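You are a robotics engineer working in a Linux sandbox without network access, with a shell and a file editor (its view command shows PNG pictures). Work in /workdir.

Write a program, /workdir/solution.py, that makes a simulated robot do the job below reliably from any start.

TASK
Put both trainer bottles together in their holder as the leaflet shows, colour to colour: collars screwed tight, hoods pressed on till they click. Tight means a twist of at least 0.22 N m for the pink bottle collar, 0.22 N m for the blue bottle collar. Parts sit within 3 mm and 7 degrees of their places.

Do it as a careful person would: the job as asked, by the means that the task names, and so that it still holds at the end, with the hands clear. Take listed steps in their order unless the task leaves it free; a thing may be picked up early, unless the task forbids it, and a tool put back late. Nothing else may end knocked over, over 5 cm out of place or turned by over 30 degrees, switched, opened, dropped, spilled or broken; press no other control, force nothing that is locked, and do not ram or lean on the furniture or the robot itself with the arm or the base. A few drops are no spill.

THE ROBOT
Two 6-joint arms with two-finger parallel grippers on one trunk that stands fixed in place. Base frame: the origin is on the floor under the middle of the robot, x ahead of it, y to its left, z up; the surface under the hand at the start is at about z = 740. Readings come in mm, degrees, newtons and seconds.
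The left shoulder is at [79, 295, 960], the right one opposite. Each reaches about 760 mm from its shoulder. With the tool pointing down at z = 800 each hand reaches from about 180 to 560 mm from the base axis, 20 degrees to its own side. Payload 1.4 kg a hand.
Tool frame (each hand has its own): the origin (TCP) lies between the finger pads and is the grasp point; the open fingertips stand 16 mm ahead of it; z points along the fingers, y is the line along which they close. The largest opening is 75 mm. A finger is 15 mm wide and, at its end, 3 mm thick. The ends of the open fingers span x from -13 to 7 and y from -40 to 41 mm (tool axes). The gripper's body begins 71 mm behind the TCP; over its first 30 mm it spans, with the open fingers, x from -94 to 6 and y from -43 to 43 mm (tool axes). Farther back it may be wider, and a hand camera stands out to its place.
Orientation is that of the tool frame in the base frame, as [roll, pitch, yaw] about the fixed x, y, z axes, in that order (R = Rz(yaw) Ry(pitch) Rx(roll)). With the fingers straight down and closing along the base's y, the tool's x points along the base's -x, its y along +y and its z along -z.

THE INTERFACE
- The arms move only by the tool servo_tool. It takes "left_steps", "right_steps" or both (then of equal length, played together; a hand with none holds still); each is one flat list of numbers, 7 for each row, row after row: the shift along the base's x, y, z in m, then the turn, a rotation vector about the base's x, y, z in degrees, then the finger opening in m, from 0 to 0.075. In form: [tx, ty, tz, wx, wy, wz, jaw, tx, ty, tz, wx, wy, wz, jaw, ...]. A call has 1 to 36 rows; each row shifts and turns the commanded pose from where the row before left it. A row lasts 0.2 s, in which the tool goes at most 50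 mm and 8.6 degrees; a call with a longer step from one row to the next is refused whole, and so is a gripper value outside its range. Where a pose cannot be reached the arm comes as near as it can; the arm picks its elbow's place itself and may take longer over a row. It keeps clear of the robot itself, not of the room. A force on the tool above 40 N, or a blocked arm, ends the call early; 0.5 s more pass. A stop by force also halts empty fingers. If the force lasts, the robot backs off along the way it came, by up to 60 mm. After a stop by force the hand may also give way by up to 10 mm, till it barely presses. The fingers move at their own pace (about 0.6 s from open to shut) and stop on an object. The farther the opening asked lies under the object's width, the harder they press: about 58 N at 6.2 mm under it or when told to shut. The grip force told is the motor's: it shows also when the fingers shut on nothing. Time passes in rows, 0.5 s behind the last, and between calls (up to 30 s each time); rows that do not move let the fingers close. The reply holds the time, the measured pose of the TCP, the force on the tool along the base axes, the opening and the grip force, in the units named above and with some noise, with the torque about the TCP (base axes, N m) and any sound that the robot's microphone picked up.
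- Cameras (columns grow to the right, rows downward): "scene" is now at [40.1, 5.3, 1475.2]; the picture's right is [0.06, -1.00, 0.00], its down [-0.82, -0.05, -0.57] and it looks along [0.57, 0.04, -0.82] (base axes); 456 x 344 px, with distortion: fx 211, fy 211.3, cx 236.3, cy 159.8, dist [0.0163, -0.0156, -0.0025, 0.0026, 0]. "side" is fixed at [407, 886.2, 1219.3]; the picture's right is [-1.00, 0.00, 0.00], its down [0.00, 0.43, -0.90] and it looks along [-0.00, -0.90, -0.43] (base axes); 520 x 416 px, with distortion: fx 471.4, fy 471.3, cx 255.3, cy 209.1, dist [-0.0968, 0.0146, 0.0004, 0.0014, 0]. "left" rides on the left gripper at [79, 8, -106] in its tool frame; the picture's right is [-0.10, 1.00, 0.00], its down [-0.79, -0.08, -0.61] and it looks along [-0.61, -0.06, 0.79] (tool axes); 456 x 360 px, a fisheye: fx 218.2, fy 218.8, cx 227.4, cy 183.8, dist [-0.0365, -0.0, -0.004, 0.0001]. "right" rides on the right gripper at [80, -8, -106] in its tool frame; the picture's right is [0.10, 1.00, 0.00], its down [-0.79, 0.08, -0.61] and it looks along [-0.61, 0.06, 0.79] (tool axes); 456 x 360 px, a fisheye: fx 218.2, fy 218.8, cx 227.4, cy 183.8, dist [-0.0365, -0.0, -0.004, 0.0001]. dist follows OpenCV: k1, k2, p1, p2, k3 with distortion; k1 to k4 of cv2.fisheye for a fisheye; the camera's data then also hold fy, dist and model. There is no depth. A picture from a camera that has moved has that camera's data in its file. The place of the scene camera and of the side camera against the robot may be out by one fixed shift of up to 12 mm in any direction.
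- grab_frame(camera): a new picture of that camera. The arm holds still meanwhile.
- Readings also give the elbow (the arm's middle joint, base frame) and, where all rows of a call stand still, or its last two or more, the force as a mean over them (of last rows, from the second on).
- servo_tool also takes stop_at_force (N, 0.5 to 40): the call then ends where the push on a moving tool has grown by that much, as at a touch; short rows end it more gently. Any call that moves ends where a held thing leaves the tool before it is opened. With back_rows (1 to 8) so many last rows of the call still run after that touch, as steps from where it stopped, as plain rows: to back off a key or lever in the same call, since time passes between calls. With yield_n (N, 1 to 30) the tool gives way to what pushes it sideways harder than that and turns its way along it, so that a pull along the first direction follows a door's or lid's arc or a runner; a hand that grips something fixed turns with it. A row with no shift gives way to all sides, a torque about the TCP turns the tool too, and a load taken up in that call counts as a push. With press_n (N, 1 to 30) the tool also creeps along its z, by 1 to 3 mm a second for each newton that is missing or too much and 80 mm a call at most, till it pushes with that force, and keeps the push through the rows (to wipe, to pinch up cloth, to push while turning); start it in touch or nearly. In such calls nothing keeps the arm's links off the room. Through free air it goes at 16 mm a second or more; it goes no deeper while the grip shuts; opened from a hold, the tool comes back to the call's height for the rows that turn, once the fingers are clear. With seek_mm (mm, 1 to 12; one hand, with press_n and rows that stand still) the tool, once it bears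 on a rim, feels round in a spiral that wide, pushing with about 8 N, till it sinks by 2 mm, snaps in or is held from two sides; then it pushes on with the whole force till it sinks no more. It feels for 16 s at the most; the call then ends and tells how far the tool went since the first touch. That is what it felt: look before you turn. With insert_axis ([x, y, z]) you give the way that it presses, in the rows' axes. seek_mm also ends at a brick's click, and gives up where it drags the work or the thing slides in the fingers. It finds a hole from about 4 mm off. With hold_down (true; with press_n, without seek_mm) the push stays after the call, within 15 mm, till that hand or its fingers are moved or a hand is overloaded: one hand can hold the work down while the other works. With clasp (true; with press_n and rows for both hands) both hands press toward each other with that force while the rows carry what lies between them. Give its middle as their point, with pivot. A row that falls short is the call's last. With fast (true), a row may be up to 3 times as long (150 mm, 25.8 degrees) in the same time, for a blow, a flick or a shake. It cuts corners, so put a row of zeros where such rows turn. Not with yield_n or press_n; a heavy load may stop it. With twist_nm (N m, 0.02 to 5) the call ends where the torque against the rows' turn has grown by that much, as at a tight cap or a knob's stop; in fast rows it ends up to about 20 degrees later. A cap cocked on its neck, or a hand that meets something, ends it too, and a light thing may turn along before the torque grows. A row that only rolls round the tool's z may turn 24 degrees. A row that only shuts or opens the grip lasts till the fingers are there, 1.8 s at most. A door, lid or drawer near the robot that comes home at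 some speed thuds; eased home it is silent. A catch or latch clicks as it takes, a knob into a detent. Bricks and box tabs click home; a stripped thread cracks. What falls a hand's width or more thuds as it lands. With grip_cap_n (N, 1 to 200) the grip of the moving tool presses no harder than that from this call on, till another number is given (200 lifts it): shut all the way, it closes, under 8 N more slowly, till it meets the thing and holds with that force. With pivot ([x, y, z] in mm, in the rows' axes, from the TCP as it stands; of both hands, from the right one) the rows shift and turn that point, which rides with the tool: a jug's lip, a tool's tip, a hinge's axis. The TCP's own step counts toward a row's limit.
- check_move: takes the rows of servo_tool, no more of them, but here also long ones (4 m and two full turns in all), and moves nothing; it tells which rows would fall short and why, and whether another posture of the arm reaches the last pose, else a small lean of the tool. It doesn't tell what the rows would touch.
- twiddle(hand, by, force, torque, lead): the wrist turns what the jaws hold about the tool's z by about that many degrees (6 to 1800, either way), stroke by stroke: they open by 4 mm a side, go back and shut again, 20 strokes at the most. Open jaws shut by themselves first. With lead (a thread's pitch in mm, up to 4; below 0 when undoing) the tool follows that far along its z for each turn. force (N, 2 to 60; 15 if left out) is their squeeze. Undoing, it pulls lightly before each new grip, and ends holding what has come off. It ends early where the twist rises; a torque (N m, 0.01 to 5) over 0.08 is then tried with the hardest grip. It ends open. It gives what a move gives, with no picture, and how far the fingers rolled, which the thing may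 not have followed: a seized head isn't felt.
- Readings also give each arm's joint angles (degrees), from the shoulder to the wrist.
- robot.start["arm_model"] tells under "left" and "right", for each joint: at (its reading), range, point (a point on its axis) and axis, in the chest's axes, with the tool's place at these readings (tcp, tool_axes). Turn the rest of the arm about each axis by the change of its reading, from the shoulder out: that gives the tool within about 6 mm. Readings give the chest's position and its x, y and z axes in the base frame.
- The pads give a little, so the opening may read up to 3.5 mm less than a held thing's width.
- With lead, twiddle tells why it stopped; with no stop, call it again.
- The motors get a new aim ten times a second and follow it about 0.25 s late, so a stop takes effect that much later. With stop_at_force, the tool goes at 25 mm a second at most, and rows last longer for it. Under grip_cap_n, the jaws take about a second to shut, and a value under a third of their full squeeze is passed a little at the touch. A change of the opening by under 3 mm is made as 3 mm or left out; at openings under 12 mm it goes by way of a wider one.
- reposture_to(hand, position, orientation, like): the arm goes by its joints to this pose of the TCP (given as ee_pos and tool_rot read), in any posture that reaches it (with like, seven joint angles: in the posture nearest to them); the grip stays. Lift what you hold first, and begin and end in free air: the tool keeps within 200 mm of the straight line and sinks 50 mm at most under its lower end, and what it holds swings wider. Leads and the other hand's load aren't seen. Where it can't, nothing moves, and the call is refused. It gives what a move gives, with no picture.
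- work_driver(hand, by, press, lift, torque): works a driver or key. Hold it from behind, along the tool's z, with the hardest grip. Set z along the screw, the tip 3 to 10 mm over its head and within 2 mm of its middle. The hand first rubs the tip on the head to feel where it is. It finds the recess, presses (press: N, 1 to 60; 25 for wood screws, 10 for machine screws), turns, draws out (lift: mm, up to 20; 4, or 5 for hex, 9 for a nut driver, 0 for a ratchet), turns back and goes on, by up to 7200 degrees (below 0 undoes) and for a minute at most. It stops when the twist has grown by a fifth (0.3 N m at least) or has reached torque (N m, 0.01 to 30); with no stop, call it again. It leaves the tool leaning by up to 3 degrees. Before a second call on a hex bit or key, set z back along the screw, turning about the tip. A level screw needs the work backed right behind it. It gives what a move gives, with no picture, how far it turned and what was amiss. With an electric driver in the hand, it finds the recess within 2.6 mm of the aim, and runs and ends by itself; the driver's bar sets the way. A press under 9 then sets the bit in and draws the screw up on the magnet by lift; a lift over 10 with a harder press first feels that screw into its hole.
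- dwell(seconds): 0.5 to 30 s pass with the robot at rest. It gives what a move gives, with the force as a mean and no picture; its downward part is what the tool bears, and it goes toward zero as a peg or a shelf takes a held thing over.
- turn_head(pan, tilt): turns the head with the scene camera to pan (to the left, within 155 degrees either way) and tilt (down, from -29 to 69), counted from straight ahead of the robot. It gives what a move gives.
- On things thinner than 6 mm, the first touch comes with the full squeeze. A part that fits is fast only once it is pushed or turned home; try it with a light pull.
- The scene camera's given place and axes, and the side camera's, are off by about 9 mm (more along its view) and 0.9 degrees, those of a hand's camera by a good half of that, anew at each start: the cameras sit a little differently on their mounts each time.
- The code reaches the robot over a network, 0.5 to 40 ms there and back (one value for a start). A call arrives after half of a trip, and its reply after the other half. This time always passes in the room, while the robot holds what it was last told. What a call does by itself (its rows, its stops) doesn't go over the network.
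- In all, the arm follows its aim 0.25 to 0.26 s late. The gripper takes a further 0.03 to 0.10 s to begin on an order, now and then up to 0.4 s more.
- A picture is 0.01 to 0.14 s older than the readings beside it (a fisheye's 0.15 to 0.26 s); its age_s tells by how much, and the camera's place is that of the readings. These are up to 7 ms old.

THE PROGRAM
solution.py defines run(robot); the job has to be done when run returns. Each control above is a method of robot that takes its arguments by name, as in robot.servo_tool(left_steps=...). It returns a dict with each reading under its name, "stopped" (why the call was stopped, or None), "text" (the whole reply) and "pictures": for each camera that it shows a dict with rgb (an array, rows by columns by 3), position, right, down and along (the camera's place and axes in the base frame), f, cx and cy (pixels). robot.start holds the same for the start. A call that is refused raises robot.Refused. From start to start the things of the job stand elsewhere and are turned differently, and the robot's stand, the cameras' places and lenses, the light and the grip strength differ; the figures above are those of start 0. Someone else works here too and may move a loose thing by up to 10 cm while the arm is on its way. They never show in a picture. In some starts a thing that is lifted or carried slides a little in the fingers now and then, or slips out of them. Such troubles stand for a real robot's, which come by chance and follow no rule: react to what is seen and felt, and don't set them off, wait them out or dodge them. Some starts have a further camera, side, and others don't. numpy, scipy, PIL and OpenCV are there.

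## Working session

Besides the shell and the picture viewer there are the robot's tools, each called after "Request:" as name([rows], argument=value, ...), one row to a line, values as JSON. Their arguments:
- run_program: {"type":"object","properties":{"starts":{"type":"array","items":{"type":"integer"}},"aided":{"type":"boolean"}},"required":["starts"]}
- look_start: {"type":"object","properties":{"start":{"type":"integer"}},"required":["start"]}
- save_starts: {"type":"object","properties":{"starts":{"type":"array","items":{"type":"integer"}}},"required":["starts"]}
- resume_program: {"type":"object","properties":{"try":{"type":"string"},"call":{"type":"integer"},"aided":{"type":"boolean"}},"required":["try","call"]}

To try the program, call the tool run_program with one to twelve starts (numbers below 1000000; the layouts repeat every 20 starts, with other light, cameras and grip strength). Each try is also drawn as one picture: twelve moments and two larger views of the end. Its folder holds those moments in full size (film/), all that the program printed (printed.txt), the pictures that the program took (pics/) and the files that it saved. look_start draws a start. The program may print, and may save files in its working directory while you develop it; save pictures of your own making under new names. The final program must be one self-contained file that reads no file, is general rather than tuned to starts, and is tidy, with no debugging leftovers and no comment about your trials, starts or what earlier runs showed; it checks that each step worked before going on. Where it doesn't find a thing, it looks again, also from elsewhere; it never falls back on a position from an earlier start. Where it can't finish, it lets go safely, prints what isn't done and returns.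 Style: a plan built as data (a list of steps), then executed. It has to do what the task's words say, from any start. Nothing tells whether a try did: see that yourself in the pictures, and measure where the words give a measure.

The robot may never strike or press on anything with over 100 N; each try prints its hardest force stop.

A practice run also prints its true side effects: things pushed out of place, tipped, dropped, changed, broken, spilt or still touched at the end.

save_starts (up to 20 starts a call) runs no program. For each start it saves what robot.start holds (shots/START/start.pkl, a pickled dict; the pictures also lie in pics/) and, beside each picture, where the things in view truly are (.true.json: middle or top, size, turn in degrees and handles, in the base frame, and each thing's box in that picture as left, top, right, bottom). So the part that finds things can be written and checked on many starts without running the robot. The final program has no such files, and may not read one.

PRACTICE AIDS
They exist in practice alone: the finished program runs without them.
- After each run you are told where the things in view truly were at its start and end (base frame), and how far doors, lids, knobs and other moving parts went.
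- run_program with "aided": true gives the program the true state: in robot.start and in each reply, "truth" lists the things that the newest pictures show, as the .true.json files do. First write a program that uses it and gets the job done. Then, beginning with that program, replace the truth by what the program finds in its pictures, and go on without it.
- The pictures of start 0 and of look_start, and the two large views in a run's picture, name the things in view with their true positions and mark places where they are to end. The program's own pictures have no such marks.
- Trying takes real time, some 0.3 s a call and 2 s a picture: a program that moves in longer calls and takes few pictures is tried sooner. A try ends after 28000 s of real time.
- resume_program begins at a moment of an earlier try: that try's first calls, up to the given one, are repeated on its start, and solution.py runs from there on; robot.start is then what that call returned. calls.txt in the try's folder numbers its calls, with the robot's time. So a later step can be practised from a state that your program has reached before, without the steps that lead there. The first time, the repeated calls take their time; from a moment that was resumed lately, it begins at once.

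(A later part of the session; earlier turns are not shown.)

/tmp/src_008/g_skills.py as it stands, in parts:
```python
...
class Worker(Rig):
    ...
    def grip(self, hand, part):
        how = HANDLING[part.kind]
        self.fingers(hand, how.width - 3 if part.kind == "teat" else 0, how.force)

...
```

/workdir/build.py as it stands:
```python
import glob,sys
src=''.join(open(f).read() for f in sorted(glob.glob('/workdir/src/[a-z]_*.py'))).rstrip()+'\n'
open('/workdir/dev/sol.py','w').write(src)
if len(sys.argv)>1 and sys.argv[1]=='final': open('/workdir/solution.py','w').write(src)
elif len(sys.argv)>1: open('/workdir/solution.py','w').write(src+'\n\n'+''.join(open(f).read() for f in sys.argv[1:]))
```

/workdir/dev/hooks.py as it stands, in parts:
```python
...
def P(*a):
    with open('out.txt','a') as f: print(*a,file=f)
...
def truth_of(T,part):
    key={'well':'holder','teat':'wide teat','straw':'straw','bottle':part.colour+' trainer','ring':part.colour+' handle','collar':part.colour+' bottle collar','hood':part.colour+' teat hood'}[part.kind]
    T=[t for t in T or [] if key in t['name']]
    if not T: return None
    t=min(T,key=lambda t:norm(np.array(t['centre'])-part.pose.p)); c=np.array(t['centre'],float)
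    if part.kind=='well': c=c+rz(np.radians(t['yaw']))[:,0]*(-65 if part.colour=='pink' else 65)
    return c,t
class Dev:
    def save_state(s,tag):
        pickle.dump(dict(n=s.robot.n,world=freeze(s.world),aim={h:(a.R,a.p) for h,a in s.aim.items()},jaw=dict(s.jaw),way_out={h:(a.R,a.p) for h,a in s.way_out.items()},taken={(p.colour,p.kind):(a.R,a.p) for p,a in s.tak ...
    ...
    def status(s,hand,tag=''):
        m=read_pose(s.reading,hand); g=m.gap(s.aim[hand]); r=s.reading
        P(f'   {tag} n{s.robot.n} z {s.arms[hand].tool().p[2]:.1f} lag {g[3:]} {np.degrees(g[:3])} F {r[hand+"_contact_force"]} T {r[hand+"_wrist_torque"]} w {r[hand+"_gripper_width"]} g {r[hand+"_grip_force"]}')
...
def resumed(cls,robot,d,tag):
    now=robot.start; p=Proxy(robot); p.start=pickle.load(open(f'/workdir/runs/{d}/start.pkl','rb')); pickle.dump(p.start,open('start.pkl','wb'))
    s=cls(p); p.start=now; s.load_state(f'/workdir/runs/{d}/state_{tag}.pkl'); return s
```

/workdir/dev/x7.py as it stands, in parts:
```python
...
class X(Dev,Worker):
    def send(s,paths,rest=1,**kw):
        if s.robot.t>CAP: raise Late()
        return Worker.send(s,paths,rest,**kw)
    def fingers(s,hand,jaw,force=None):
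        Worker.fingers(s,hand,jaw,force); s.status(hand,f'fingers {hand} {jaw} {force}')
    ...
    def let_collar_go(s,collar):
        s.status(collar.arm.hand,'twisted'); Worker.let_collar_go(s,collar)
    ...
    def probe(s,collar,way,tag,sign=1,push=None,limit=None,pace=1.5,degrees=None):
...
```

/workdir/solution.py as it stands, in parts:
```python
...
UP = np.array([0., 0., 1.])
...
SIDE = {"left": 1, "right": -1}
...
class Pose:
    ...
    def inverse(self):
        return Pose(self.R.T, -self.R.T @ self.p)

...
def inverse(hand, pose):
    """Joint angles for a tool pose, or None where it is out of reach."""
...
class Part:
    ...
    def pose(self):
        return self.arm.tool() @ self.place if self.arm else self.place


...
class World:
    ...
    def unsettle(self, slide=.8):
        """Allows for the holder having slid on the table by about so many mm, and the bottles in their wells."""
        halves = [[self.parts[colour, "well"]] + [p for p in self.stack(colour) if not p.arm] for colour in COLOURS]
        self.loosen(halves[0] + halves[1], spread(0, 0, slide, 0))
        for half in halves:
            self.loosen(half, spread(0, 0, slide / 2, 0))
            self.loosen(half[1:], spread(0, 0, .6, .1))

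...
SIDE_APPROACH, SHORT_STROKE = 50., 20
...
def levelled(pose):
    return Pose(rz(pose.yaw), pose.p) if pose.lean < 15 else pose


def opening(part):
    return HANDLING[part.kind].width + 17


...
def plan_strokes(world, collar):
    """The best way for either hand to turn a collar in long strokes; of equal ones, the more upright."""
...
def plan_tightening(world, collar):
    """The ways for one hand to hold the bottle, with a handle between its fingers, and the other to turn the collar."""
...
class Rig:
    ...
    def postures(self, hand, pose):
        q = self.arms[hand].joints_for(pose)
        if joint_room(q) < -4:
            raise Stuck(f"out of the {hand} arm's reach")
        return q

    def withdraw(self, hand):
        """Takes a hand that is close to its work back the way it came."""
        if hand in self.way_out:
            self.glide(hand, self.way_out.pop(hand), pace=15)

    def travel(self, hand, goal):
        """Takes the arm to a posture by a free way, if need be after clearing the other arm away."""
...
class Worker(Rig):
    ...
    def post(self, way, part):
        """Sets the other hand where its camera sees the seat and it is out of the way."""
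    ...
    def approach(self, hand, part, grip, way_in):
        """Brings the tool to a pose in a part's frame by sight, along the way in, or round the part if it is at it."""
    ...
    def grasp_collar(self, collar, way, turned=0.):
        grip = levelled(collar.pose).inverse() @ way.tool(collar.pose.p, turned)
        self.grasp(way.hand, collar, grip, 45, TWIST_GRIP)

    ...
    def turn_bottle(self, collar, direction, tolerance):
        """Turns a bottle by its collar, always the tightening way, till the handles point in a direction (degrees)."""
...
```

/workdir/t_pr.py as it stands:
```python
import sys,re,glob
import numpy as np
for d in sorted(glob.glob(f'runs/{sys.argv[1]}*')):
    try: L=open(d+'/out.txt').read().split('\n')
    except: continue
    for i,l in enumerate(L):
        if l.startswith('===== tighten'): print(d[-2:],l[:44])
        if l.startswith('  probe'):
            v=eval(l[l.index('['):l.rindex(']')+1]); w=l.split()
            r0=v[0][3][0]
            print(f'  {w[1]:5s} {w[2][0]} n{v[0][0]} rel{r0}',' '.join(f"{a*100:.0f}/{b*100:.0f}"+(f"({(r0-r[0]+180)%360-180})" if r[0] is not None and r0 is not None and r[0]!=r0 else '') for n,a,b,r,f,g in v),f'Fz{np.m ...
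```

```bash
cd /workdir && cat > dev/x8.py <<'E'
CAP=1e9
def stack_z(s,c):
    a=[truth_of(s.robot.truth,s.world.parts[c,k]) for k in ('bottle','ring','straw','teat','collar')]
    return [None if x is None else (x[0][2],*x[1]['foot_top_z']) for x in a]
def to_hold(s,collar):
    world,bottle=s.world,s.world.parts[collar.colour,'bottle']
    hold,way=plan_tightening(world,collar); s.turn_bottle(collar,hold.spin,10)
    for hand in SIDE: s.withdraw(hand); s.jaw[hand]=opening(collar)
    s.travel(way.hand,s.postures(way.hand,way.tool(collar.pose.p+45*UP)))
    tool=hold.tool(bottle.pose.p)
    s.approach(hold.hand,bottle,levelled(bottle.pose).inverse()@tool,-SIDE_APPROACH*tool.R[:,2])
    s.extra=[(w.merit,w.hand,(w.grip.R,w.grip.p),w.spin,w.stroke) for w in (hold,way)]; s.save_state('hold'); return hold,way
def run(robot):
    s=resumed(X,robot,'016_start88','screw_down_blue_collar'); c='blue'; collar,bottle=s.world.parts[c,'collar'],s.world.parts[c,'bottle']
    try:
        hold,way=to_hold(s,collar)
        for force in (6,12,18,24,36,60):
            P('##### force',force); s.fingers(hold.hand,0,force); s.send({hold.hand:[]},rest=4); s.status(hold.hand,'held'); P(stack_z(s,c)); s.world.unsettle()
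            s.grasp_collar(collar,way,10)
            s.probe(collar,way,f'u{force}',-1,push=3,limit=.5,degrees=7); s.probe(collar,way,f'r{force}',push=3,limit=.5,degrees=7)
            s.let_collar_go(collar); s.fingers(hold.hand,opening(bottle)); P(stack_z(s,c))
        s.withdraw(way.hand); s.withdraw(hold.hand); s.save_state('free')
        way=plan_strokes(s.world,collar); s.post(way,collar); s.grasp_collar(collar,way)
        for push in (9,16,23,30):
            s.probe(collar,way,f'one{push}',push=push*(1 if push<10 else .85),limit=9,degrees=30,pace=3)
        s.let_collar_go(collar)
    except Exception: P(traceback.format_exc()); print(traceback.format_exc()[-300:])
    print('t',s.robot.t,'calls',s.robot.n)
E
python3 build.py dev/hooks.py dev/x7.py dev/x8.py && python3 -c "
import ast;ast.parse(open('/workdir/solution.py').read())"; sed -n 264,268p runs/016_start88/calls.txt
```

```text
264 301.4 s servo_tool
265 301.4 s grab_frame
266 301.4 s grab_frame
267 304.3 s grab_frame
268 304.3 s grab_frame
```

Request:
resume_program(try="016_start88", call=266, aided=true)

```text
start 88: the program ran to its end; ended at 591 s after 245 calls; force stops 0; side effects: none; picture: runs/017_start88/film.png
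truly, at the start (base frame, mm): twin bottle holder middle [449.0, -36.0, 754.0], turned 158.0 degrees; pink trainer bottle middle [499.0, 177.0, 800.0], turned -103.0 degrees; pink handle ring middle [512.0, 297.0, 777.0], turned -103.0 degrees; vent straw middle [444.0, 356.0, 793.0], turned -103.0 degrees; wide teat middle [435.0, 239.0, 764.0], turned -103.0 degrees; blue trainer bottle middle [516.0, -228.0, 800.0], turned -91.0 degrees; blue handle ring middle [501.0, -348.0, 777.0], turned -91.0 degrees; vent straw middle [421.0, -391.0, 793.0], turned -91.0 degrees; wide teat middle [439.0, -275.0, 764.0], turned -91.0 degrees; pink bottle collar middle [366.0, 203.0, 756.0], turned -103.0 degrees; pink teat hood middle [386.0, 304.0, 766.0], turned -103.0 degrees; blue bottle collar middle [380.0, -224.0, 756.0], turned -91.0 degrees; blue teat hood middle [377.0, -327.0, 766.0], turned -91.0 degrees; cream bottle tray middle [447.0, -303.0, 773.0], turned -91.0 degrees; white bottle tray middle [449.0, 265.0, 773.0], turned -103.0 degrees; trainer bottle leaflet middle [720.0, -19.0, 873.0], turned -85.0 degrees
truly, at the end (base frame, mm): twin bottle holder middle [447.0, -36.0, 754.0], turned 158.0 degrees; pink trainer bottle middle [507.0, -60.0, 804.0], turned -126.0 degrees; pink handle ring middle [512.0, 297.0, 777.0], turned -103.0 degrees; vent straw middle [444.0, 356.0, 793.0], turned -103.0 degrees; wide teat middle [435.0, 239.0, 764.0], turned -103.0 degrees; blue trainer bottle middle [386.0, -12.0, 804.0], turned -49.0 degrees; blue handle ring middle [387.0, -12.0, 812.0], turned -11.0 degrees; vent straw middle [387.0, -12.0, 824.0], turned -12.0 degrees; wide teat middle [387.0, -12.0, 881.0], turned 13.0 degrees; pink bottle collar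 middle [366.0, 203.0, 756.0], turned -103.0 degrees; pink teat hood middle [386.0, 304.0, 766.0], turned -103.0 degrees; blue bottle collar middle [386.0, -12.0, 858.0], turned -93.0 degrees; blue teat hood middle [377.0, -327.0, 766.0], turned -91.0 degrees; white bottle tray middle [449.0, 265.0, 773.0], turned -103.0 degrees; cream bottle tray middle [447.0, -302.0, 773.0], turned -91.0 degrees; trainer bottle leaflet middle [720.0, -19.0, 873.0], turned -85.0 degrees
t 591.1 calls 511
```

```bash
cd /workdir && grep -v look runs/017_start88/out.txt | head -150
```

```text
  handles 26.5
     T  we [388.7 -11.7 754. ] y158 t0 bo [389. -11. 804.] y170 t0 ri [389. -11. 812.] y-154 t0 te [389. -10. 881.] y-130 t0 co [389. -11. 858.] y156 t0
   fingers right 0 36 n277 z 866.6 lag [ 0.2  3.5 -0.1] [-0.4 -0.3 -0. ] F [-1.1, -1.2, -0.9] T [0.01, -0.02, 0.01] w 50.4 g 31.0
   twisted n281 z 865.6 lag [-0.2  2.5 -2. ] [ 0.3  0.4 -0.5] F [-1.3, -2.8, -0.7] T [0.06, 0.01, -0.01] w 50.4 g 31.2
   fingers right 68.5 None n283 z 865.4 lag [0.4 2.2 0.2] [ 0.3  0.3 -0. ] F [-0.8, 0.4, -0.8] T [0.02, 0.02, 0.03] w 68.3 g 0.0
  handles 74.5
     T  we [388.7 -11.7 754. ] y158 t0 bo [388. -11. 804.] y39 t0 ri [388. -11. 812.] y76 t0 te [388. -12. 881.] y98 t0 co [388. -11. 858.] y25 t0
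#### state hold call 294 t=345.7
##### force 6
   fingers left 0 6 n295 z 808.9 lag [ 1.6 -0.6 -0.7] [ 0.6 -0.3 -0.1] F [1.5, -1.8, 1.0] T [0.02, 0.0, 0.02] w 52.9 g 4.8
   held n296 z 808.9 lag [ 1.6 -0.6 -0.7] [ 0.6 -0.3 -0.1] F [1.6, 0.4, 1.0] T [0.0, -0.01, -0.05] w 52.9 g 4.8
[(np.float64(804.0), 748.0, 860.0), (np.float64(813.0), 781.0, 844.0), (np.float64(824.0), 775.0, 873.0), (np.float64(881.0), 861.0, 901.0), (np.float64(858.0), 845.0, 871.0)]
   fingers right 0 36 n303 z 866.4 lag [ 0.6  1.8 -0.6] [-0.7  0.2 -0.4] F [-1.8, -1.5, -0.2] T [0.04, -0.04, 0.08] w 50.1 g 34.3
     T  bo [387. -11. 804.] y40 t0 ri [387. -11. 812.] y76 t0 te [386. -11. 881.] y99 t0 co [386. -11. 858.] y25 t0
  probe u6 right [(304, 0.07, 0.08, (345, 59, 36), [-1.8, -1.5, -0.2], [0.4, 0.6, 0.5]), (305, 0.03, 0.13, (345, 59, 36), [-2.7, -0.4, 1.1], [0.5, -0.1, 0.5]), (306, -0.08, -0.06, (346, 59, 36), [-0.5, 0.0, 1.7], [1.0, 0.0, -0.5]), (307, -0.12, -0.02, (346, 60, 37), [-1.8, 0.8, 2.1], [2.6, 0.7, 0.1]), (308, -0.13, -0.08, (346, 59, 36), [-2.4, 0.2, 1.8], [-0.4, -0.4, 0.0]), (309, -0.09, -0.01, (348, 60, 36), [-2.6, -0.7, 4.7], [0.5, -0.1, 0.5]), (310, -0.1, -0.01, (349, 60, 37), [-2.2, -1.0, 2.4], [0.7, 0.9, 0.9])] False
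     T  bo [387. -11. 804.] y42 t0 ri [388. -11. 812.] y79 t0 te [387. -11. 881.] y102 t0 co [387. -11. 857.] y31 t0
     T  bo [387. -11. 804.] y42 t0 ri [388. -11. 812.] y79 t0 te [387. -11. 881.] y102 t0 co [387. -11. 857.] y31 t0
  probe r6 right [(312, -0.1, -0.01, (349, 60, 37), [-2.2, -1.0, 2.4], [0.7, 0.9, 0.9]), (313, -0.04, -0.0, (349, 60, 37), [1.4, 0.9, 4.7], [2.7, -0.8, 0.2]), (314, 0.04, 0.07, (349, 60, 37), [2.7, 0.3, 4.5], [2.8, -1.3, 0.4]), (315, 0.07, 0.04, (348, 60, 37), [2.7, 1.3, 2.2], [1.2, -0.2, 0.0]), (316, 0.11, 0.03, (346, 59, 36), [3.0, 2.5, 1.7], [1.6, 0.2, 0.1]), (317, 0.06, 0.01, (345, 59, 36), [1.5, 0.3, 4.3], [-2.5, 0.6, 0.6]), (318, 0.1, 0.01, (343, 59, 36), [2.9, 1.4, 3.0], [-1.3, 0.6, 0.4])] False
     T  bo [387. -12. 804.] y42 t1 ri [387. -11. 812.] y78 t1 te [386. -12. 881.] y101 t1 co [386. -12. 857.] y25 t1
   twisted n319 z 864.9 lag [-4.  -3.6 -6.5] [-2.4  1.4 -1.3] F [2.9, 1.4, 3.0] T [0.01, 0.19, 0.08] w 50.1 g 34.3
   fingers right 68.5 None n321 z 865.4 lag [-1.   1.9 -0.5] [-0.5  0.1  0.2] F [0.4, -0.3, 1.1] T [-0.01, -0.01, -0.08] w 68.0 g 0.0
   fingers left 70 None n322 z 808.2 lag [ 1.2 -0.8 -0. ] [ 0.3 -0.2  0. ] F [-2.8, 0.8, 0.4] T [-0.02, -0.01, -0.02] w 69.4 g 0.1
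[(np.float64(804.0), 748.0, 860.0), (np.float64(812.0), 781.0, 844.0), (np.float64(824.0), 775.0, 872.0), (np.float64(881.0), 861.0, 901.0), (np.float64(858.0), 845.0, 870.0)]
##### force 12
   fingers left 0 12 n323 z 807.7 lag [ 1.3 -1.1  0.5] [ 0.2 -0.4 -0. ] F [-2.1, 0.9, 0.2] T [-0.01, -0.05, -0.02] w 52.1 g 13.6
   held n324 z 807.7 lag [ 1.2 -1.1  0.5] [ 0.2 -0.4 -0. ] F [-2.4, 0.3, 0.3] T [0.0, 0.01, 0.01] w 52.1 g 14.1
[(np.float64(804.0), 748.0, 860.0), (np.float64(813.0), 781.0, 844.0), (np.float64(824.0), 775.0, 873.0), (np.float64(882.0), 862.0, 902.0), (np.float64(858.0), 846.0, 871.0)]
   fingers right 0 36 n328 z 867.4 lag [-0.5  2.5 -0.7] [-0.5  0.   0.1] F [1.4, 0.1, 0.8] T [-0.02, 0.06, 0.01] w 50.1 g 34.7
     T  bo [387. -11. 804.] y43 t0 ri [387. -10. 813.] y79 t0 te [386. -11. 881.] y102 t0 co [386. -11. 858.] y26 t0
  probe u12 right [(329, 0.02, -0.01, (343, 59, 36), [1.4, 0.1, 0.8], [-2.2, 0.7, 1.0]), (330, -0.02, 0.05, (343, 59, 36), [-2.5, -0.8, 2.1], [-0.9, 0.1, -0.2]), (331, -0.2, -0.1, (344, 59, 36), [-2.5, -1.1, 2.6], [-1.2, -1.0, -0.8]), (332, -0.2, -0.14, (343, 59, 36), [-1.9, 0.2, 2.4], [-1.5, -0.8, -0.1]), (333, -0.25, -0.23, (344, 59, 36), [-1.6, -1.5, 2.1], [-0.7, 0.3, 0.6]), (334, -0.31, -0.28, (344, 59, 36), [-1.4, 0.4, 2.4], [-1.7, 0.8, 0.9]), (335, -0.09, -0.08, (346, 59, 36), [-1.3, -0.4, 2.0], [-1.8, 0.2, 0.1])] False
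     T  bo [387. -11. 804.] y46 t0 ri [387. -11. 812.] y82 t0 te [387. -11. 881.] y105 t0 co [387. -11. 857.] y32 t0
     T  bo [387. -11. 804.] y46 t0 ri [387. -11. 812.] y82 t0 te [387. -11. 881.] y105 t0 co [387. -11. 857.] y32 t0
  probe r12 right [(337, -0.09, -0.08, (346, 59, 36), [-1.3, -0.4, 2.0], [-1.8, 0.2, 0.1]), (338, -0.03, -0.08, (347, 60, 37), [2.1, 1.4, 4.1], [-2.0, -0.1, 0.4]), (339, 0.02, -0.03, (347, 60, 37), [2.1, 0.1, 4.7], [-1.1, -0.5, 1.5]), (340, 0.07, 0.05, (345, 60, 37), [3.9, -0.5, 3.5], [-0.6, 0.4, 0.0]), (341, 0.11, 0.03, (344, 60, 37), [2.1, -0.3, 3.8], [-0.2, 0.5, -0.1]), (342, 0.06, 0.03, (343, 60, 37), [1.3, 0.6, 0.5], [-0.6, 0.3, 0.1]), (343, 0.09, 0.01, (341, 60, 37), [2.9, 0.6, 3.5], [-1.2, 0.2, 0.7])] False
     T  bo [386. -11. 804.] y45 t0 ri [387. -11. 812.] y82 t0 te [386. -11. 880.] y105 t0 co [386. -11. 857.] y26 t0
   twisted n344 z 865.7 lag [-5.5 -4.3 -7.2] [-2.4  1.9 -1.1] F [2.9, 0.6, 3.5] T [0.02, 0.15, 0.07] w 50.1 g 34.3
   fingers right 68.5 None n346 z 864.8 lag [0.4 3.  0.9] [-0.3  0.1  0.4] F [1.4, 1.0, -0.1] T [-0.01, 0.02, -0.06] w 68.0 g 0.0
   fingers left 70 None n347 z 807.8 lag [ 1.7 -1.2  0.4] [ 0.2 -0.3  0.2] F [-1.0, 1.0, 0.3] T [-0.03, -0.01, 0.0] w 70.0 g 0.0
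[(np.float64(804.0), 748.0, 860.0), (np.float64(812.0), 781.0, 844.0), (np.float64(824.0), 775.0, 872.0), (np.float64(881.0), 861.0, 901.0), (np.float64(858.0), 845.0, 870.0)]
##### force 18
   fingers left 0 18 n348 z 807.4 lag [ 2.2 -1.1  0.8] [ 0.2 -0.4 -0. ] F [0.0, -0.5, 0.3] T [-0.03, 0.01, 0.0] w 51.8 g 14.8
   held n349 z 807.4 lag [ 2.2 -1.1  0.8] [ 0.2 -0.4 -0. ] F [0.5, 0.3, -0.2] T [-0.03, 0.0, 0.0] w 51.8 g 15.1
[(np.float64(804.0), 748.0, 860.0), (np.float64(813.0), 781.0, 844.0), (np.float64(824.0), 775.0, 873.0), (np.float64(881.0), 861.0, 901.0), (np.float64(858.0), 845.0, 870.0)]
   fingers right 0 36 n353 z 867.0 lag [-0.2  2.4 -0.6] [-0.5  0.4 -0.2] F [1.1, 1.5, 1.5] T [-0.06, 0.1, 0.0] w 50.1 g 32.7
     T  bo [386. -11. 804.] y45 t0 ri [386. -11. 812.] y82 t0 te [386. -12. 881.] y105 t0 co [386. -11. 858.] y27 t0
  probe u18 right [(354, 0.0, 0.04, (342, 60, 37), [1.1, 1.5, 1.5], [0.0, -0.2, 0.3]), (355, 0.05, -0.0, (342, 60, 37), [1.2, 0.8, 2.6], [1.1, 0.9, -0.2]), (356, -0.13, -0.08, (341, 59, 36), [-1.4, 0.0, 2.2], [0.3, -0.5, 0.2]), (357, -0.21, -0.19, (342, 60, 37), [-2.6, 0.2, 2.3], [0.2, 0.0, 0.4]), (358, -0.27, -0.24, (343, 60, 37), [-1.9, 0.6, 2.4], [-0.5, -0.2, 1.0]), (359, -0.08, -0.03, (345, 60, 37), [-1.7, -1.2, 2.6], [0.1, 0.8, -0.2]), (360, -0.07, -0.04, (347, 60, 37), [-1.6, -0.9, 3.3], [0.1, 0.5, 0.6])] False
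     T  bo [386. -11. 804.] y46 t0 ri [387. -11. 812.] y83 t0 te [387. -11. 880.] y106 t0 co [386. -11. 857.] y33 t0
     T  bo [386. -11. 804.] y46 t0 ri [387. -11. 812.] y83 t0 te [387. -11. 880.] y106 t0 co [386. -11. 857.] y33 t0
  probe r18 right [(362, -0.07, -0.04, (347, 60, 37), [-1.6, -0.9, 3.3], [0.1, 0.5, 0.6]), (363, -0.04, 0.01, (347, 60, 37), [1.3, -0.4, 7.7], [0.9, 1.0, 0.8]), (364, 0.06, 0.01, (346, 60, 36), [2.3, 0.7, 2.7], [0.1, -0.1, -0.6]), (365, 0.09, 0.05, (346, 61, 37), [2.7, 1.0, 4.6], [0.2, -1.1, 0.9]), (366, 0.09, 0.08, (344, 61, 37), [1.7, -0.5, 3.9], [1.4, 1.1, -0.5]), (367, 0.1, 0.08, (343, 61, 37), [2.3, 1.4, 0.3], [0.2, -0.9, 1.4]), (368, 0.1, 0.04, (342, 60, 37), [3.3, 1.3, 2.7], [-0.6, 0.0, 0.0])] False
     T  bo [386. -11. 804.] y45 t0 ri [386. -11. 812.] y82 t0 te [386. -11. 880.] y105 t0 co [386. -11. 857.] y27 t0
   twisted n369 z 865.9 lag [-3.7 -2.7 -5.5] [-2.1  1.5 -1.4] F [3.3, 1.3, 2.7] T [-0.05, 0.06, 0.08] w 50.1 g 33.4
   fingers right 68.5 None n371 z 866.9 lag [-1.5  1.6 -0.9] [-0.4  0.4 -0. ] F [1.0, 1.8, -1.0] T [-0.01, 0.0, -0.04] w 68.3 g 0.1
   fingers left 70 None n372 z 807.5 lag [ 2.2 -0.9  0.8] [ 0.1 -0.3 -0.1] F [1.8, 1.2, 0.0] T [0.02, 0.0, 0.01] w 69.7 g 0.0
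[(np.float64(804.0), 748.0, 860.0), (np.float64(812.0), 781.0, 844.0), (np.float64(824.0), 775.0, 872.0), (np.float64(881.0), 861.0, 901.0), (np.float64(858.0), 845.0, 870.0)]
##### force 24
   fingers left 0 24 n373 z 807.4 lag [ 1.9 -1.1  0.8] [ 0.1 -0.3 -0.1] F [0.4, -0.4, 1.3] T [-0.01, -0.01, 0.03] w 51.8 g 20.9
   held n374 z 807.4 lag [ 1.9 -1.1  0.8] [ 0.1 -0.3 -0.1] F [0.6, 0.7, 0.2] T [0.0, 0.03, 0.01] w 51.8 g 21.1
[(np.float64(804.0), 748.0, 860.0), (np.float64(813.0), 781.0, 844.0), (np.float64(824.0), 775.0, 873.0), (np.float64(881.0), 861.0, 901.0), (np.float64(858.0), 845.0, 871.0)]
   fingers right 0 36 n378 z 866.2 lag [ 0.1  2.1 -0. ] [-0.5  0.3 -0.3] F [1.7, 0.3, 0.7] T [-0.05, 0.04, 0.05] w 50.4 g 33.1
     T  bo [386. -11. 804.] y46 t0 ri [386. -11. 813.] y82 t0 te [386. -11. 881.] y106 t0 co [386. -11. 858.] y27 t0
  probe u24 right [(379, 0.06, 0.05, (341, 60, 36), [1.7, 0.3, 0.7], [-0.2, 0.5, -0.7]), (380, 0.07, 0.06, (342, 61, 37), [0.2, -0.2, 2.5], [0.7, 1.0, 0.3]), (381, -0.17, -0.1, (341, 60, 36), [-2.3, -0.7, 3.4], [0.7, -0.7, 0.1]), (382, -0.39, -0.36, (342, 60, 36), [-1.6, -0.3, 1.4], [-0.4, 0.1, -0.2]), (383, -0.48, -0.42, (342, 61, 37), [-1.9, 0.2, 2.0], [-0.5, -1.6, -0.1]), (384, -0.45, -0.39, (344, 61, 37), [-1.2, 0.6, 1.9], [-0.4, -1.4, 0.9]), (385, -0.15, -0.07, (347, 61, 36), [-1.7, -0.8, 1.3], [-3.1, 0.5, -0.2])] False
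     T  bo [386. -11. 804.] y46 t0 ri [386. -11. 812.] y82 t0 te [386. -12. 881.] y107 t0 co [386. -12. 857.] y33 t0
     T  bo [386. -11. 804.] y46 t0 ri [386. -11. 812.] y82 t0 te [386. -12. 881.] y107 t0 co [386. -12. 857.] y33 t0
  probe r24 right [(387, -0.15, -0.07, (347, 61, 36), [-1.7, -0.8, 1.3], [-3.1, 0.5, -0.2]), (388, -0.02, -0.05, (347, 61, 36), [1.6, -1.1, 7.2], [-0.2, 0.7, -0.7]), (389, 0.09, 0.01, (347, 62, 37), [2.6, 0.8, 2.0], [-1.2, 0.5, -0.1]), (390, 0.06, 0.03, (346, 61, 37), [2.7, 0.4, 2.5], [-0.6, 0.1, 0.5]), (391, 0.05, 0.04, (345, 61, 37), [1.8, 0.1, 3.0], [-0.6, 0.8, -0.3]), (392, 0.07, 0.09, (343, 61, 37), [1.3, -0.3, 5.5], [-0.6, 1.8, -0.1]), (393, 0.07, 0.07, (342, 61, 37), [1.1, -1.4, 3.8], [-0.7, 1.4, 0.9])] False
     T  bo [385. -11. 804.] y45 t0 ri [386. -10. 812.] y82 t0 te [385. -10. 880.] y106 t0 co [385. -11. 857.] y27 t0
   twisted n394 z 864.4 lag [-2.4 -2.1 -4.1] [-1.8  1.2 -0.9] F [1.1, -1.4, 3.8] T [0.01, 0.09, 0.06] w 50.4 g 32.2
   fingers right 68.5 None n396 z 864.0 lag [-0.3  1.9  0.4] [-0.4  0.3  0.2] F [0.8, 0.8, -1.3] T [0.02, 0.0, -0.05] w 68.3 g 0.2
   fingers left 70 None n397 z 807.6 lag [ 2.2 -0.8  0.6] [ 0.  -0.3  0.2] F [1.9, 0.3, -0.1] T [0.01, -0.03, -0.03] w 69.7 g 0.1
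[(np.float64(804.0), 748.0, 860.0), (np.float64(812.0), 781.0, 844.0), (np.float64(824.0), 775.0, 872.0), (np.float64(881.0), 861.0, 901.0), (np.float64(858.0), 845.0, 870.0)]
##### force 36
   fingers left 0 36 n398 z 807.6 lag [ 1.9 -1.1  0.6] [ 0.1 -0.3  0.1] F [-0.8, 1.0, -0.1] T [0.0, 0.02, 0.04] w 51.5 g 30.5
   held n399 z 807.6 lag [ 1.9 -1.1  0.6] [ 0.1 -0.3  0.1] F [-0.3, -0.7, 0.2] T [0.01, 0.01, 0.0] w 51.5 g 31.0
[(np.float64(804.0), 748.0, 860.0), (np.float64(812.0), 781.0, 844.0), (np.float64(824.0), 775.0, 872.0), (np.float64(881.0), 861.0, 901.0), (np.float64(858.0), 845.0, 870.0)]
   fingers right 0 36 n403 z 867.1 lag [-0.6  1.7 -0.6] [-0.3  0.4  0. ] F [-1.9, -1.5, 2.7] T [-0.12, 0.0, 0.05] w 50.1 g 32.3
     T  bo [386. -11. 804.] y45 t0 ri [386. -11. 812.] y82 t0 te [387. -11. 881.] y106 t0 co [386. -11. 858.] y27 t0
  probe u36 right [(404, 0.04, 0.08, (342, 61, 37), [-1.9, -1.5, 2.7], [0.3, 0.3, -0.5]), (405, -0.04, 0.02, (342, 61, 37), [-0.2, -0.2, 2.9], [0.4, -0.1, 0.2]), (406, -0.22, -0.13, (341, 61, 36), [-0.7, 0.0, 2.3], [-0.8, -0.8, -0.5]), (407, -0.43, -0.33, (341, 61, 36), [-2.2, 0.0, 1.4], [0.6, -0.7, 1.0]), (408, -0.57, -0.52, (342, 62, 37), [-2.2, 0.5, 3.6], [-0.1, -0.5, 1.4])] True
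     T  bo [387. -12. 804.] y46 t1 ri [388. -12. 812.] y83 t1 te [389. -12. 881.] y108 t1 co [388. -13. 858.] y28 t1
     T  bo [387. -12. 804.] y46 t1 ri [388. -12. 812.] y83 t1 te [389. -12. 881.] y108 t1 co [388. -13. 858.] y28 t1
  probe r36 right [(410, -0.57, -0.52, (342, 62, 37), [-2.2, 0.5, 3.6], [-0.1, -0.5, 1.4]), (411, -0.08, -0.05, (344, 62, 37), [2.4, 0.5, 3.2], [-2.0, 0.0, 0.0]), (412, 0.01, -0.05, (344, 62, 37), [1.5, 1.2, 2.8], [-3.9, -1.1, -0.4]), (413, 0.08, 0.03, (343, 62, 37), [0.4, -1.1, 5.4], [2.5, 1.6, -0.2]), (414, 0.11, 0.08, (342, 63, 37), [0.9, -2.3, 6.4], [2.2, 1.3, 0.4]), (415, 0.05, 0.09, (340, 62, 37), [1.8, 1.3, 1.6], [1.0, -0.6, -0.7]), (416, 0.07, 0.1, (339, 62, 37), [1.9, 1.1, -0.5], [0.8, -0.3, 0.1])] False
     T  bo [385. -12. 804.] y45 t0 ri [385. -11. 812.] y82 t0 te [385. -12. 880.] y107 t0 co [385. -12. 857.] y24 t0
   twisted n417 z 866.0 lag [-1.9 -3.3 -5.1] [-1.7  1.2 -1.1] F [1.9, 1.1, -0.5] T [0.09, -0.01, 0.06] w 50.1 g 31.9
   fingers right 68.5 None n419 z 866.4 lag [-0.9  1.1 -0.3] [-0.5  0.4 -0.1] F [1.7, 1.3, -0.4] T [0.0, 0.02, -0.01] w 68.3 g 0.0
   fingers left 70 None n420 z 807.7 lag [ 2.  -0.8  0.5] [ 0.  -0.4  0.1] F [-0.7, 0.1, 0.3] T [-0.01, -0.01, -0.01] w 69.7 g 0.1
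[(np.float64(804.0), 748.0, 860.0), (np.float64(812.0), 781.0, 844.0), (np.float64(824.0), 775.0, 872.0), (np.float64(881.0), 861.0, 901.0), (np.float64(858.0), 845.0, 870.0)]
##### force 60
   fingers left 0 60 n421 z 807.7 lag [ 2.  -0.9  0.5] [ 0.  -0.4  0.1] F [0.8, -0.1, -0.6] T [0.03, 0.03, -0.03] w 51.5 g 50.8
   held n422 z 807.7 lag [ 2.  -0.9  0.5] [ 0.  -0.4  0.1] F [0.4, 0.1, -0.6] T [-0.02, 0.04, -0.01] w 51.5 g 51.3
[(np.float64(804.0), 748.0, 860.0), (np.float64(812.0), 781.0, 844.0), (np.float64(824.0), 775.0, 872.0), (np.float64(881.0), 861.0, 901.0), (np.float64(858.0), 845.0, 870.0)]
   fingers right 0 36 n426 z 866.3 lag [-0.4  1.2 -0.2] [-0.4  0.4 -0. ] F [1.1, 0.8, 0.2] T [-0.06, 0.02, 0.01] w 50.1 g 30.1
     T  bo [386. -12. 804.] y45 t0 ri [386. -11. 812.] y82 t0 te [387. -12. 881.] y107 t0 co [386. -12. 858.] y24 t0
  probe u60 right [(427, 0.02, -0.01, (339, 62, 37), [1.1, 0.8, 0.2], [0.1, -0.5, 0.5]), (428, -0.07, -0.01, (338, 62, 36), [-1.9, -0.7, 3.0], [0.7, -0.1, 0.7]), (429, -0.23, -0.18, (338, 62, 36), [-1.5, 0.7, 3.0], [-0.7, -1.1, 0.4]), (430, -0.39, -0.3, (339, 62, 36), [-1.1, 0.5, 0.2], [0.0, -1.2, 0.4]), (431, -0.57, -0.47, (339, 63, 37), [-2.1, 1.1, 2.5], [-0.5, -1.6, 0.1]), (432, -0.72, -0.66, (339, 62, 36), [0.3, 3.0, 3.4], [0.6, -0.6, 0.4])] True
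     T  bo [387. -13. 804.] y47 t1 ri [388. -12. 812.] y83 t1 te [390. -13. 881.] y109 t1 co [388. -13. 858.] y26 t1
     T  bo [387. -13. 804.] y47 t1 ri [388. -12. 812.] y83 t1 te [390. -13. 881.] y109 t1 co [388. -13. 858.] y26 t1
  probe r60 right [(434, -0.72, -0.66, (339, 62, 36), [0.3, 3.0, 3.4], [0.6, -0.6, 0.4]), (435, -0.17, -0.22, (342, 63, 37), [0.8, 0.7, 3.7], [-3.1, -0.3, 0.6]), (436, 0.01, -0.13, (342, 63, 37), [2.8, 0.6, 4.1], [-3.2, -1.1, 0.2]), (437, 0.18, 0.08, (341, 63, 36), [0.8, -0.3, 4.3], [-1.8, -0.1, 1.3]), (438, 0.38, 0.27, (342, 63, 37), [2.1, 0.9, 4.0], [-0.8, 0.4, 1.1]), (439, 0.57, 0.53, (341, 63, 36), [3.5, -0.6, 2.5], [0.0, 1.1, 1.7])] True
     T  bo [384. -12. 805.] y44 t2 ri [384. -12. 813.] y80 t2 te [383. -12. 882.] y107 t2 co [383. -12. 858.] y25 t2
   twisted n440 z 865.7 lag [-0.3 -4.1 -5.7] [-2.2  1.9 -3. ] F [3.5, -0.6, 2.5] T [-0.02, 0.11, 0.54] w 50.1 g 30.9
   fingers right 68.5 None n442 z 866.0 lag [ 1.   0.8 -0.3] [-0.6  0.3  0. ] F [1.0, -0.1, -0.4] T [0.01, -0.02, -0.02] w 68.0 g 0.1
   fingers left 70 None n443 z 807.8 lag [ 2.  -0.4  0.4] [ 0.2 -0.1  0.2] F [1.5, -0.5, -1.2] T [-0.02, -0.01, 0.01] w 70.3 g 0.0
[(np.float64(804.0), 748.0, 860.0), (np.float64(812.0), 781.0, 844.0), (np.float64(824.0), 775.0, 872.0), (np.float64(881.0), 861.0, 901.0), (np.float64(858.0), 845.0, 870.0)]
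#### state free call 445 t=510.4
   fingers right 0 36 n453 z 868.2 lag [ 0.1  2.1 -0.5] [-0.6 -0.2  0.1] F [1.3, 0.0, 0.7] T [0.01, 0.0, -0.01] w 50.4 g 34.8
     T  bo [386. -13. 804.] y45 t0 ri [387. -13. 812.] y81 t0 te [387. -13. 881.] y108 t0 co [386. -13. 858.] y26 t0
  probe one9 right [(454, -0.01, 0.05, (341, 63, 36), [1.3, 0.0, 0.7], [0.1, 0.3, 0.5]), (455, 0.01, -0.03, (341, 63, 36), [0.3, 0.6, 7.4], [0.3, -0.5, -0.5]), (456, 0.03, 0.04, (340, 63, 37), [1.4, 0.2, 6.1], [0.7, -0.3, -0.3]), (457, 0.06, -0.14, (338, 62, 36), [0.7, -0.5, 3.9], [-0.3, -0.8, -0.4]), (458, 0.03, 0.17, (336, 62, 37), [1.4, 1.3, 8.8], [0.9, 0.3, -0.1]), (459, 0.03, 0.02, (333, 62, 36), [0.9, -0.4, 9.3], [0.4, -0.1, -0.5]), (460, 0.04, -0.06, (332, 62, 37), [0.4, 0.1, 7.9], [0.2, -0.5, 0.4]), (461, 0.08, 0.07, (328, 62, 36), [2.0, 0.6, 9.4], [0.8, -0.2, 0.3]), (462, 0.07, 0.04, (326, 61, 36), [0.2, -0.5, 7.9], [0.7, -0.5, 0.8]), (463, 0.03, 0.1, (324, 62, 36), [0.5, 0.8, 11.3], [0.4, 0.5, -0.6]), (464, 0.06, 0.03, (322, 61, 36), [1.1, 0.2, 9.4], [0.7, -0.5, 0.6]), (465, 0.06, -0.0, (320, 62, 37), [-0.6, -1.2, 10.2], [0.1, -0.2, -0.1]), (466, 0.04, 0.06, (317, 61, 36), [0.4, 0.7, 7.8], [0.3, 0.4, 0.2])] False
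     T  bo [386. -13. 803.] y40 t0 ri [386. -13. 812.] y76 t0 te [386. -13. 880.] y101 t0 co [386. -13. 857.] y-3 t0
     T  bo [386. -13. 803.] y40 t0 ri [386. -13. 812.] y76 t0 te [386. -13. 880.] y101 t0 co [386. -13. 857.] y-3 t0
  probe one16 right [(468, 0.04, 0.06, (317, 61, 36), [0.4, 0.7, 7.8], [0.3, 0.4, 0.2]), (469, 0.03, -0.0, (317, 61, 36), [0.0, -0.9, 16.4], [-0.2, 0.3, -0.1]), (470, 0.09, 0.04, (317, 61, 36), [-1.7, -1.6, 17.1], [0.5, 0.1, -0.3]), (471, 0.06, 0.05, (317, 61, 36), [-0.5, 0.8, 15.0], [-0.6, 1.6, 0.4]), (472, 0.09, 0.05, (317, 62, 37), [0.3, -0.8, 12.7], [0.3, 0.1, 0.2]), (473, 0.08, -0.01, (317, 61, 36), [-1.2, -0.3, 13.4], [0.3, -0.3, 0.0]), (474, 0.07, 0.03, (317, 62, 37), [-0.5, -0.6, 13.0], [0.3, 0.1, -0.1]), (475, 0.05, 0.09, (316, 61, 36), [-0.3, -0.3, 14.2], [0.7, 0.0, 0.0]), (476, 0.08, 0.02, (316, 61, 36), [-1.0, -0.7, 10.3], [0.2, 0.3, -0.7]), (477, 0.05, 0.15, (316, 61, 36), [-0.3, -0.6, 15.5], [0.6, 0.7, -0.3]), (478, 0.11, 0.1, (317, 62, 37), [-0.7, -0.5, 14.2], [0.6, 0.3, -0.5]), (479, 0.08, 0.1, (317, 62, 37), [0.2, 0.0, 15.6], [0.8, 0.1, -0.1]), (480, 0.08, 0.06, (317, 62, 37), [0.9, 0.3, 13.3], [0.6, -0.2, 0.3])] False
     T  bo [387. -12. 803.] y10 t0 ri [387. -12. 812.] y47 t0 te [387. -13. 880.] y72 t0 co [387. -12. 857.] y-33 t0
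     T  bo [387. -12. 803.] y10 t0 ri [387. -12. 812.] y47 t0 te [387. -13. 880.] y72 t0 co [387. -12. 857.] y-33 t0
  probe one23 right [(482, 0.08, 0.06, (317, 62, 37), [0.9, 0.3, 13.3], [0.6, -0.2, 0.3]), (483, -0.01, 0.01, (317, 62, 37), [-1.3, 0.0, 22.1], [0.1, -0.1, -0.8]), (484, 0.1, -0.07, (317, 62, 37), [0.5, 0.1, 20.1], [0.0, -0.7, -1.3]), (485, 0.11, -0.08, (316, 61, 37), [-1.3, -0.5, 20.3], [-0.2, -0.1, 0.5]), (486, 0.15, 0.02, (317, 61, 37), [0.0, -0.8, 20.0], [0.2, 0.1, 0.4]), (487, 0.09, -0.11, (317, 62, 37), [-1.1, -0.5, 22.4], [-0.8, 0.4, 0.3]), (488, 0.1, 0.05, (317, 62, 38), [-0.9, -0.5, 18.9], [0.4, -0.4, 0.4]), (489, 0.07, -0.04, (317, 62, 38), [-1.1, -0.7, 21.0], [-0.5, -0.3, -0.4]), (490, 0.09, 0.06, (316, 61, 37), [-0.6, -0.8, 23.2], [0.6, -0.1, 0.6]), (491, 0.08, -0.03, (317, 61, 37), [-0.2, 0.6, 19.9], [-0.6, 0.6, 0.8]), (492, 0.07, 0.13, (317, 62, 38), [-0.9, -0.5, 16.8], [0.3, 0.7, -0.1]), (493, 0.11, 0.04, (317, 62, 38), [0.1, 0.2, 19.8], [-0.4, 0.8, 0.2]), (494, 0.1, -0.12, (316, 61, 37), [-0.7, -0.4, 20.9], [-0.6, -0.4, 0.8])] False
     T  bo [387. -12. 803.] y-19 t0 ri [387. -12. 812.] y18 t0 te [387. -12. 880.] y42 t0 co [387. -12. 857.] y-63 t0
     T  bo [387. -12. 803.] y-19 t0 ri [387. -12. 812.] y18 t0 te [387. -12. 880.] y42 t0 co [387. -12. 857.] y-63 t0
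  probe one30 right [(496, 0.1, -0.12, (316, 61, 37), [-0.7, -0.4, 20.9], [-0.6, -0.4, 0.8]), (497, 0.03, -0.06, (316, 61, 37), [-0.8, -0.2, 26.2], [-0.2, -0.3, 0.2]), (498, 0.11, 0.1, (316, 61, 37), [-1.0, -0.7, 25.4], [0.1, 0.9, 0.4]), (499, 0.1, 0.16, (316, 61, 37), [-0.9, -0.4, 24.5], [0.2, 1.3, 0.2]), (500, 0.07, 0.05, (316, 62, 37), [-0.3, -0.7, 25.3], [0.5, 0.0, -1.4]), (501, 0.09, -0.06, (317, 62, 38), [-0.1, 1.1, 25.6], [-0.2, -0.2, 0.2]), (502, 0.11, 0.01, (316, 62, 38), [-0.7, -0.5, 26.2], [-0.4, 0.4, -0.2]), (503, 0.17, -0.13, (316, 62, 38), [-0.9, 0.3, 26.3], [-0.8, -0.1, -0.3]), (504, 0.06, 0.01, (317, 62, 38), [-0.8, 0.1, 25.7], [0.2, -0.5, 0.2]), (505, 0.09, 0.06, (316, 62, 38), [-0.8, 0.4, 24.1], [0.4, -0.2, -0.4]), (506, 0.08, 0.12, (317, 63, 39), [0.5, -0.4, 24.2], [0.9, 0.0, 1.1]), (507, 0.06, 0.04, (317, 63, 39), [-0.4, -0.3, 25.3], [-0.1, 0.5, 0.1]), (508, 0.1, -0.01, (317, 62, 38), [-0.3, -0.5, 22.2], [0.4, -0.5, -0.4])] False
     T  bo [386. -12. 803.] y-49 t0 ri [387. -11. 812.] y-11 t0 te [387. -12. 880.] y13 t0 co [386. -12. 856.] y-92 t0
   twisted n509 z 860.5 lag [-12.6  -7.7 -15.4] [-2.1  4.  -1.1] F [-0.3, -0.5, 22.2] T [0.15, -0.14, 0.1] w 50.4 g 34.7
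   fingers right 68.5 None n511 z 861.9 lag [-0.7  0.3 -1.4] [-0.2  0.5  0. ] F [-1.3, -1.6, -0.7] T [0.03, 0.01, -0.01] w 68.3 g 0.1
```

```bash
cd /workdir && python3 t_pr.py 017; cat dev/x8.py
```

```text
  u6    r n304 rel345 7/8 3/13 -8/-6(-1) -12/-2(-1) -13/-8(-1) -9/-1(-3) -10/-1(-4) Fz2 F
  r6    r n312 rel349 -10/-1 -4/-0 4/7 7/4(1) 11/3(3) 6/1(4) 10/1(6) Fz3 F
  u12   r n329 rel343 2/-1 -2/5 -20/-10(-1) -20/-14 -25/-23(-1) -31/-28(-1) -9/-8(-3) Fz2 F
  r12   r n337 rel346 -9/-8 -3/-8(-1) 2/-3(-1) 7/5(1) 11/3(2) 6/3(3) 9/1(5) Fz3 F
  u18   r n354 rel342 0/4 5/-0 -13/-8(1) -21/-19 -27/-24(-1) -8/-3(-3) -7/-4(-5) Fz3 F
  r18   r n362 rel347 -7/-4 -4/1 6/1(1) 9/5(1) 9/8(3) 10/8(4) 10/4(5) Fz4 F
  u24   r n379 rel341 6/5 7/6(-1) -17/-10 -39/-36(-1) -48/-42(-1) -45/-39(-3) -15/-7(-6) Fz2 F
  r24   r n387 rel347 -15/-7 -2/-5 9/1 6/3(1) 5/4(2) 7/9(4) 7/7(5) Fz4 F
  u36   r n404 rel342 4/8 -4/2 -22/-13(1) -43/-33(1) -57/-52 Fz3 T
  r36   r n410 rel342 -57/-52 -8/-5(-2) 1/-5(-2) 8/3(-1) 11/8 5/9(2) 7/10(3) Fz3 F
  u60   r n427 rel339 2/-1 -7/-1(1) -23/-18(1) -39/-30 -57/-47 -72/-66 Fz2 T
  r60   r n434 rel339 -72/-66 -17/-22(-3) 1/-13(-3) 18/8(-2) 38/27(-3) 57/53(-2) Fz4 T
  one9  r n454 rel341 -1/5 1/-3 3/4(1) 6/-14(3) 3/17(5) 3/2(8) 4/-6(9) 8/7(13) 7/4(15) 3/10(17) 6/3(19) 6/-0(21) 4/6(24) Fz8 F
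  one16 r n468 rel317 4/6 3/-0 9/4 6/5 9/5 8/-1 7/3 5/9(1) 8/2(1) 5/15(1) 11/10 8/10 8/6 Fz14 F
  one23 r n482 rel317 8/6 -1/1 10/-7 11/-8(1) 15/2 9/-11 10/5 7/-4 9/6(1) 8/-3 7/13 11/4 10/-12(1) Fz20 F
  one30 r n496 rel316 10/-12 3/-6 11/10 10/16 7/5 9/-6(-1) 11/1 17/-13 6/1(-1) 9/6 8/12(-1) 6/4(-1) 10/-1(-1) Fz25 F
CAP=1e9
def stack_z(s,c):
    a=[truth_of(s.robot.truth,s.world.parts[c,k]) for k in ('bottle','ring','straw','teat','collar')]
    return [None if x is None else (x[0][2],*x[1]['foot_top_z']) for x in a]
def to_hold(s,collar):
    world,bottle=s.world,s.world.parts[collar.colour,'bottle']
    hold,way=plan_tightening(world,collar); s.turn_bottle(collar,hold.spin,10)
    for hand in SIDE: s.withdraw(hand); s.jaw[hand]=opening(collar)
    s.travel(way.hand,s.postures(way.hand,way.tool(collar.pose.p+45*UP)))
    tool=hold.tool(bottle.pose.p)
    s.approach(hold.hand,bottle,levelled(bottle.pose).inverse()@tool,-SIDE_APPROACH*tool.R[:,2])
    s.extra=[(w.merit,w.hand,(w.grip.R,w.grip.p),w.spin,w.stroke) for w in (hold,way)]; s.save_state('hold'); return hold,way
def run(robot):
    s=resumed(X,robot,'016_start88','screw_down_blue_collar'); c='blue'; collar,bottle=s.world.parts[c,'collar'],s.world.parts[c,'bottle']
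    try:
        hold,way=to_hold(s,collar)
        for force in (6,12,18,24,36,60):
            P('##### force',force); s.fingers(hold.hand,0,force); s.send({hold.hand:[]},rest=4); s.status(hold.hand,'held'); P(stack_z(s,c)); s.world.unsettle()
            s.grasp_collar(collar,way,10)
            s.probe(collar,way,f'u{force}',-1,push=3,limit=.5,degrees=7); s.probe(collar,way,f'r{force}',push=3,limit=.5,degrees=7)
            s.let_collar_go(collar); s.fingers(hold.hand,opening(bottle)); P(stack_z(s,c))
        s.withdraw(way.hand); s.withdraw(hold.hand); s.save_state('free')
        way=plan_strokes(s.world,collar); s.post(way,collar); s.grasp_collar(collar,way)
        for push in (9,16,23,30):
            s.probe(collar,way,f'one{push}',push=push*(1 if push<10 else .85),limit=9,degrees=30,pace=3)
        s.let_collar_go(collar)
    except Exception: P(traceback.format_exc()); print(traceback.format_exc()[-300:])
    print('t',s.robot.t,'calls',s.robot.n)
```

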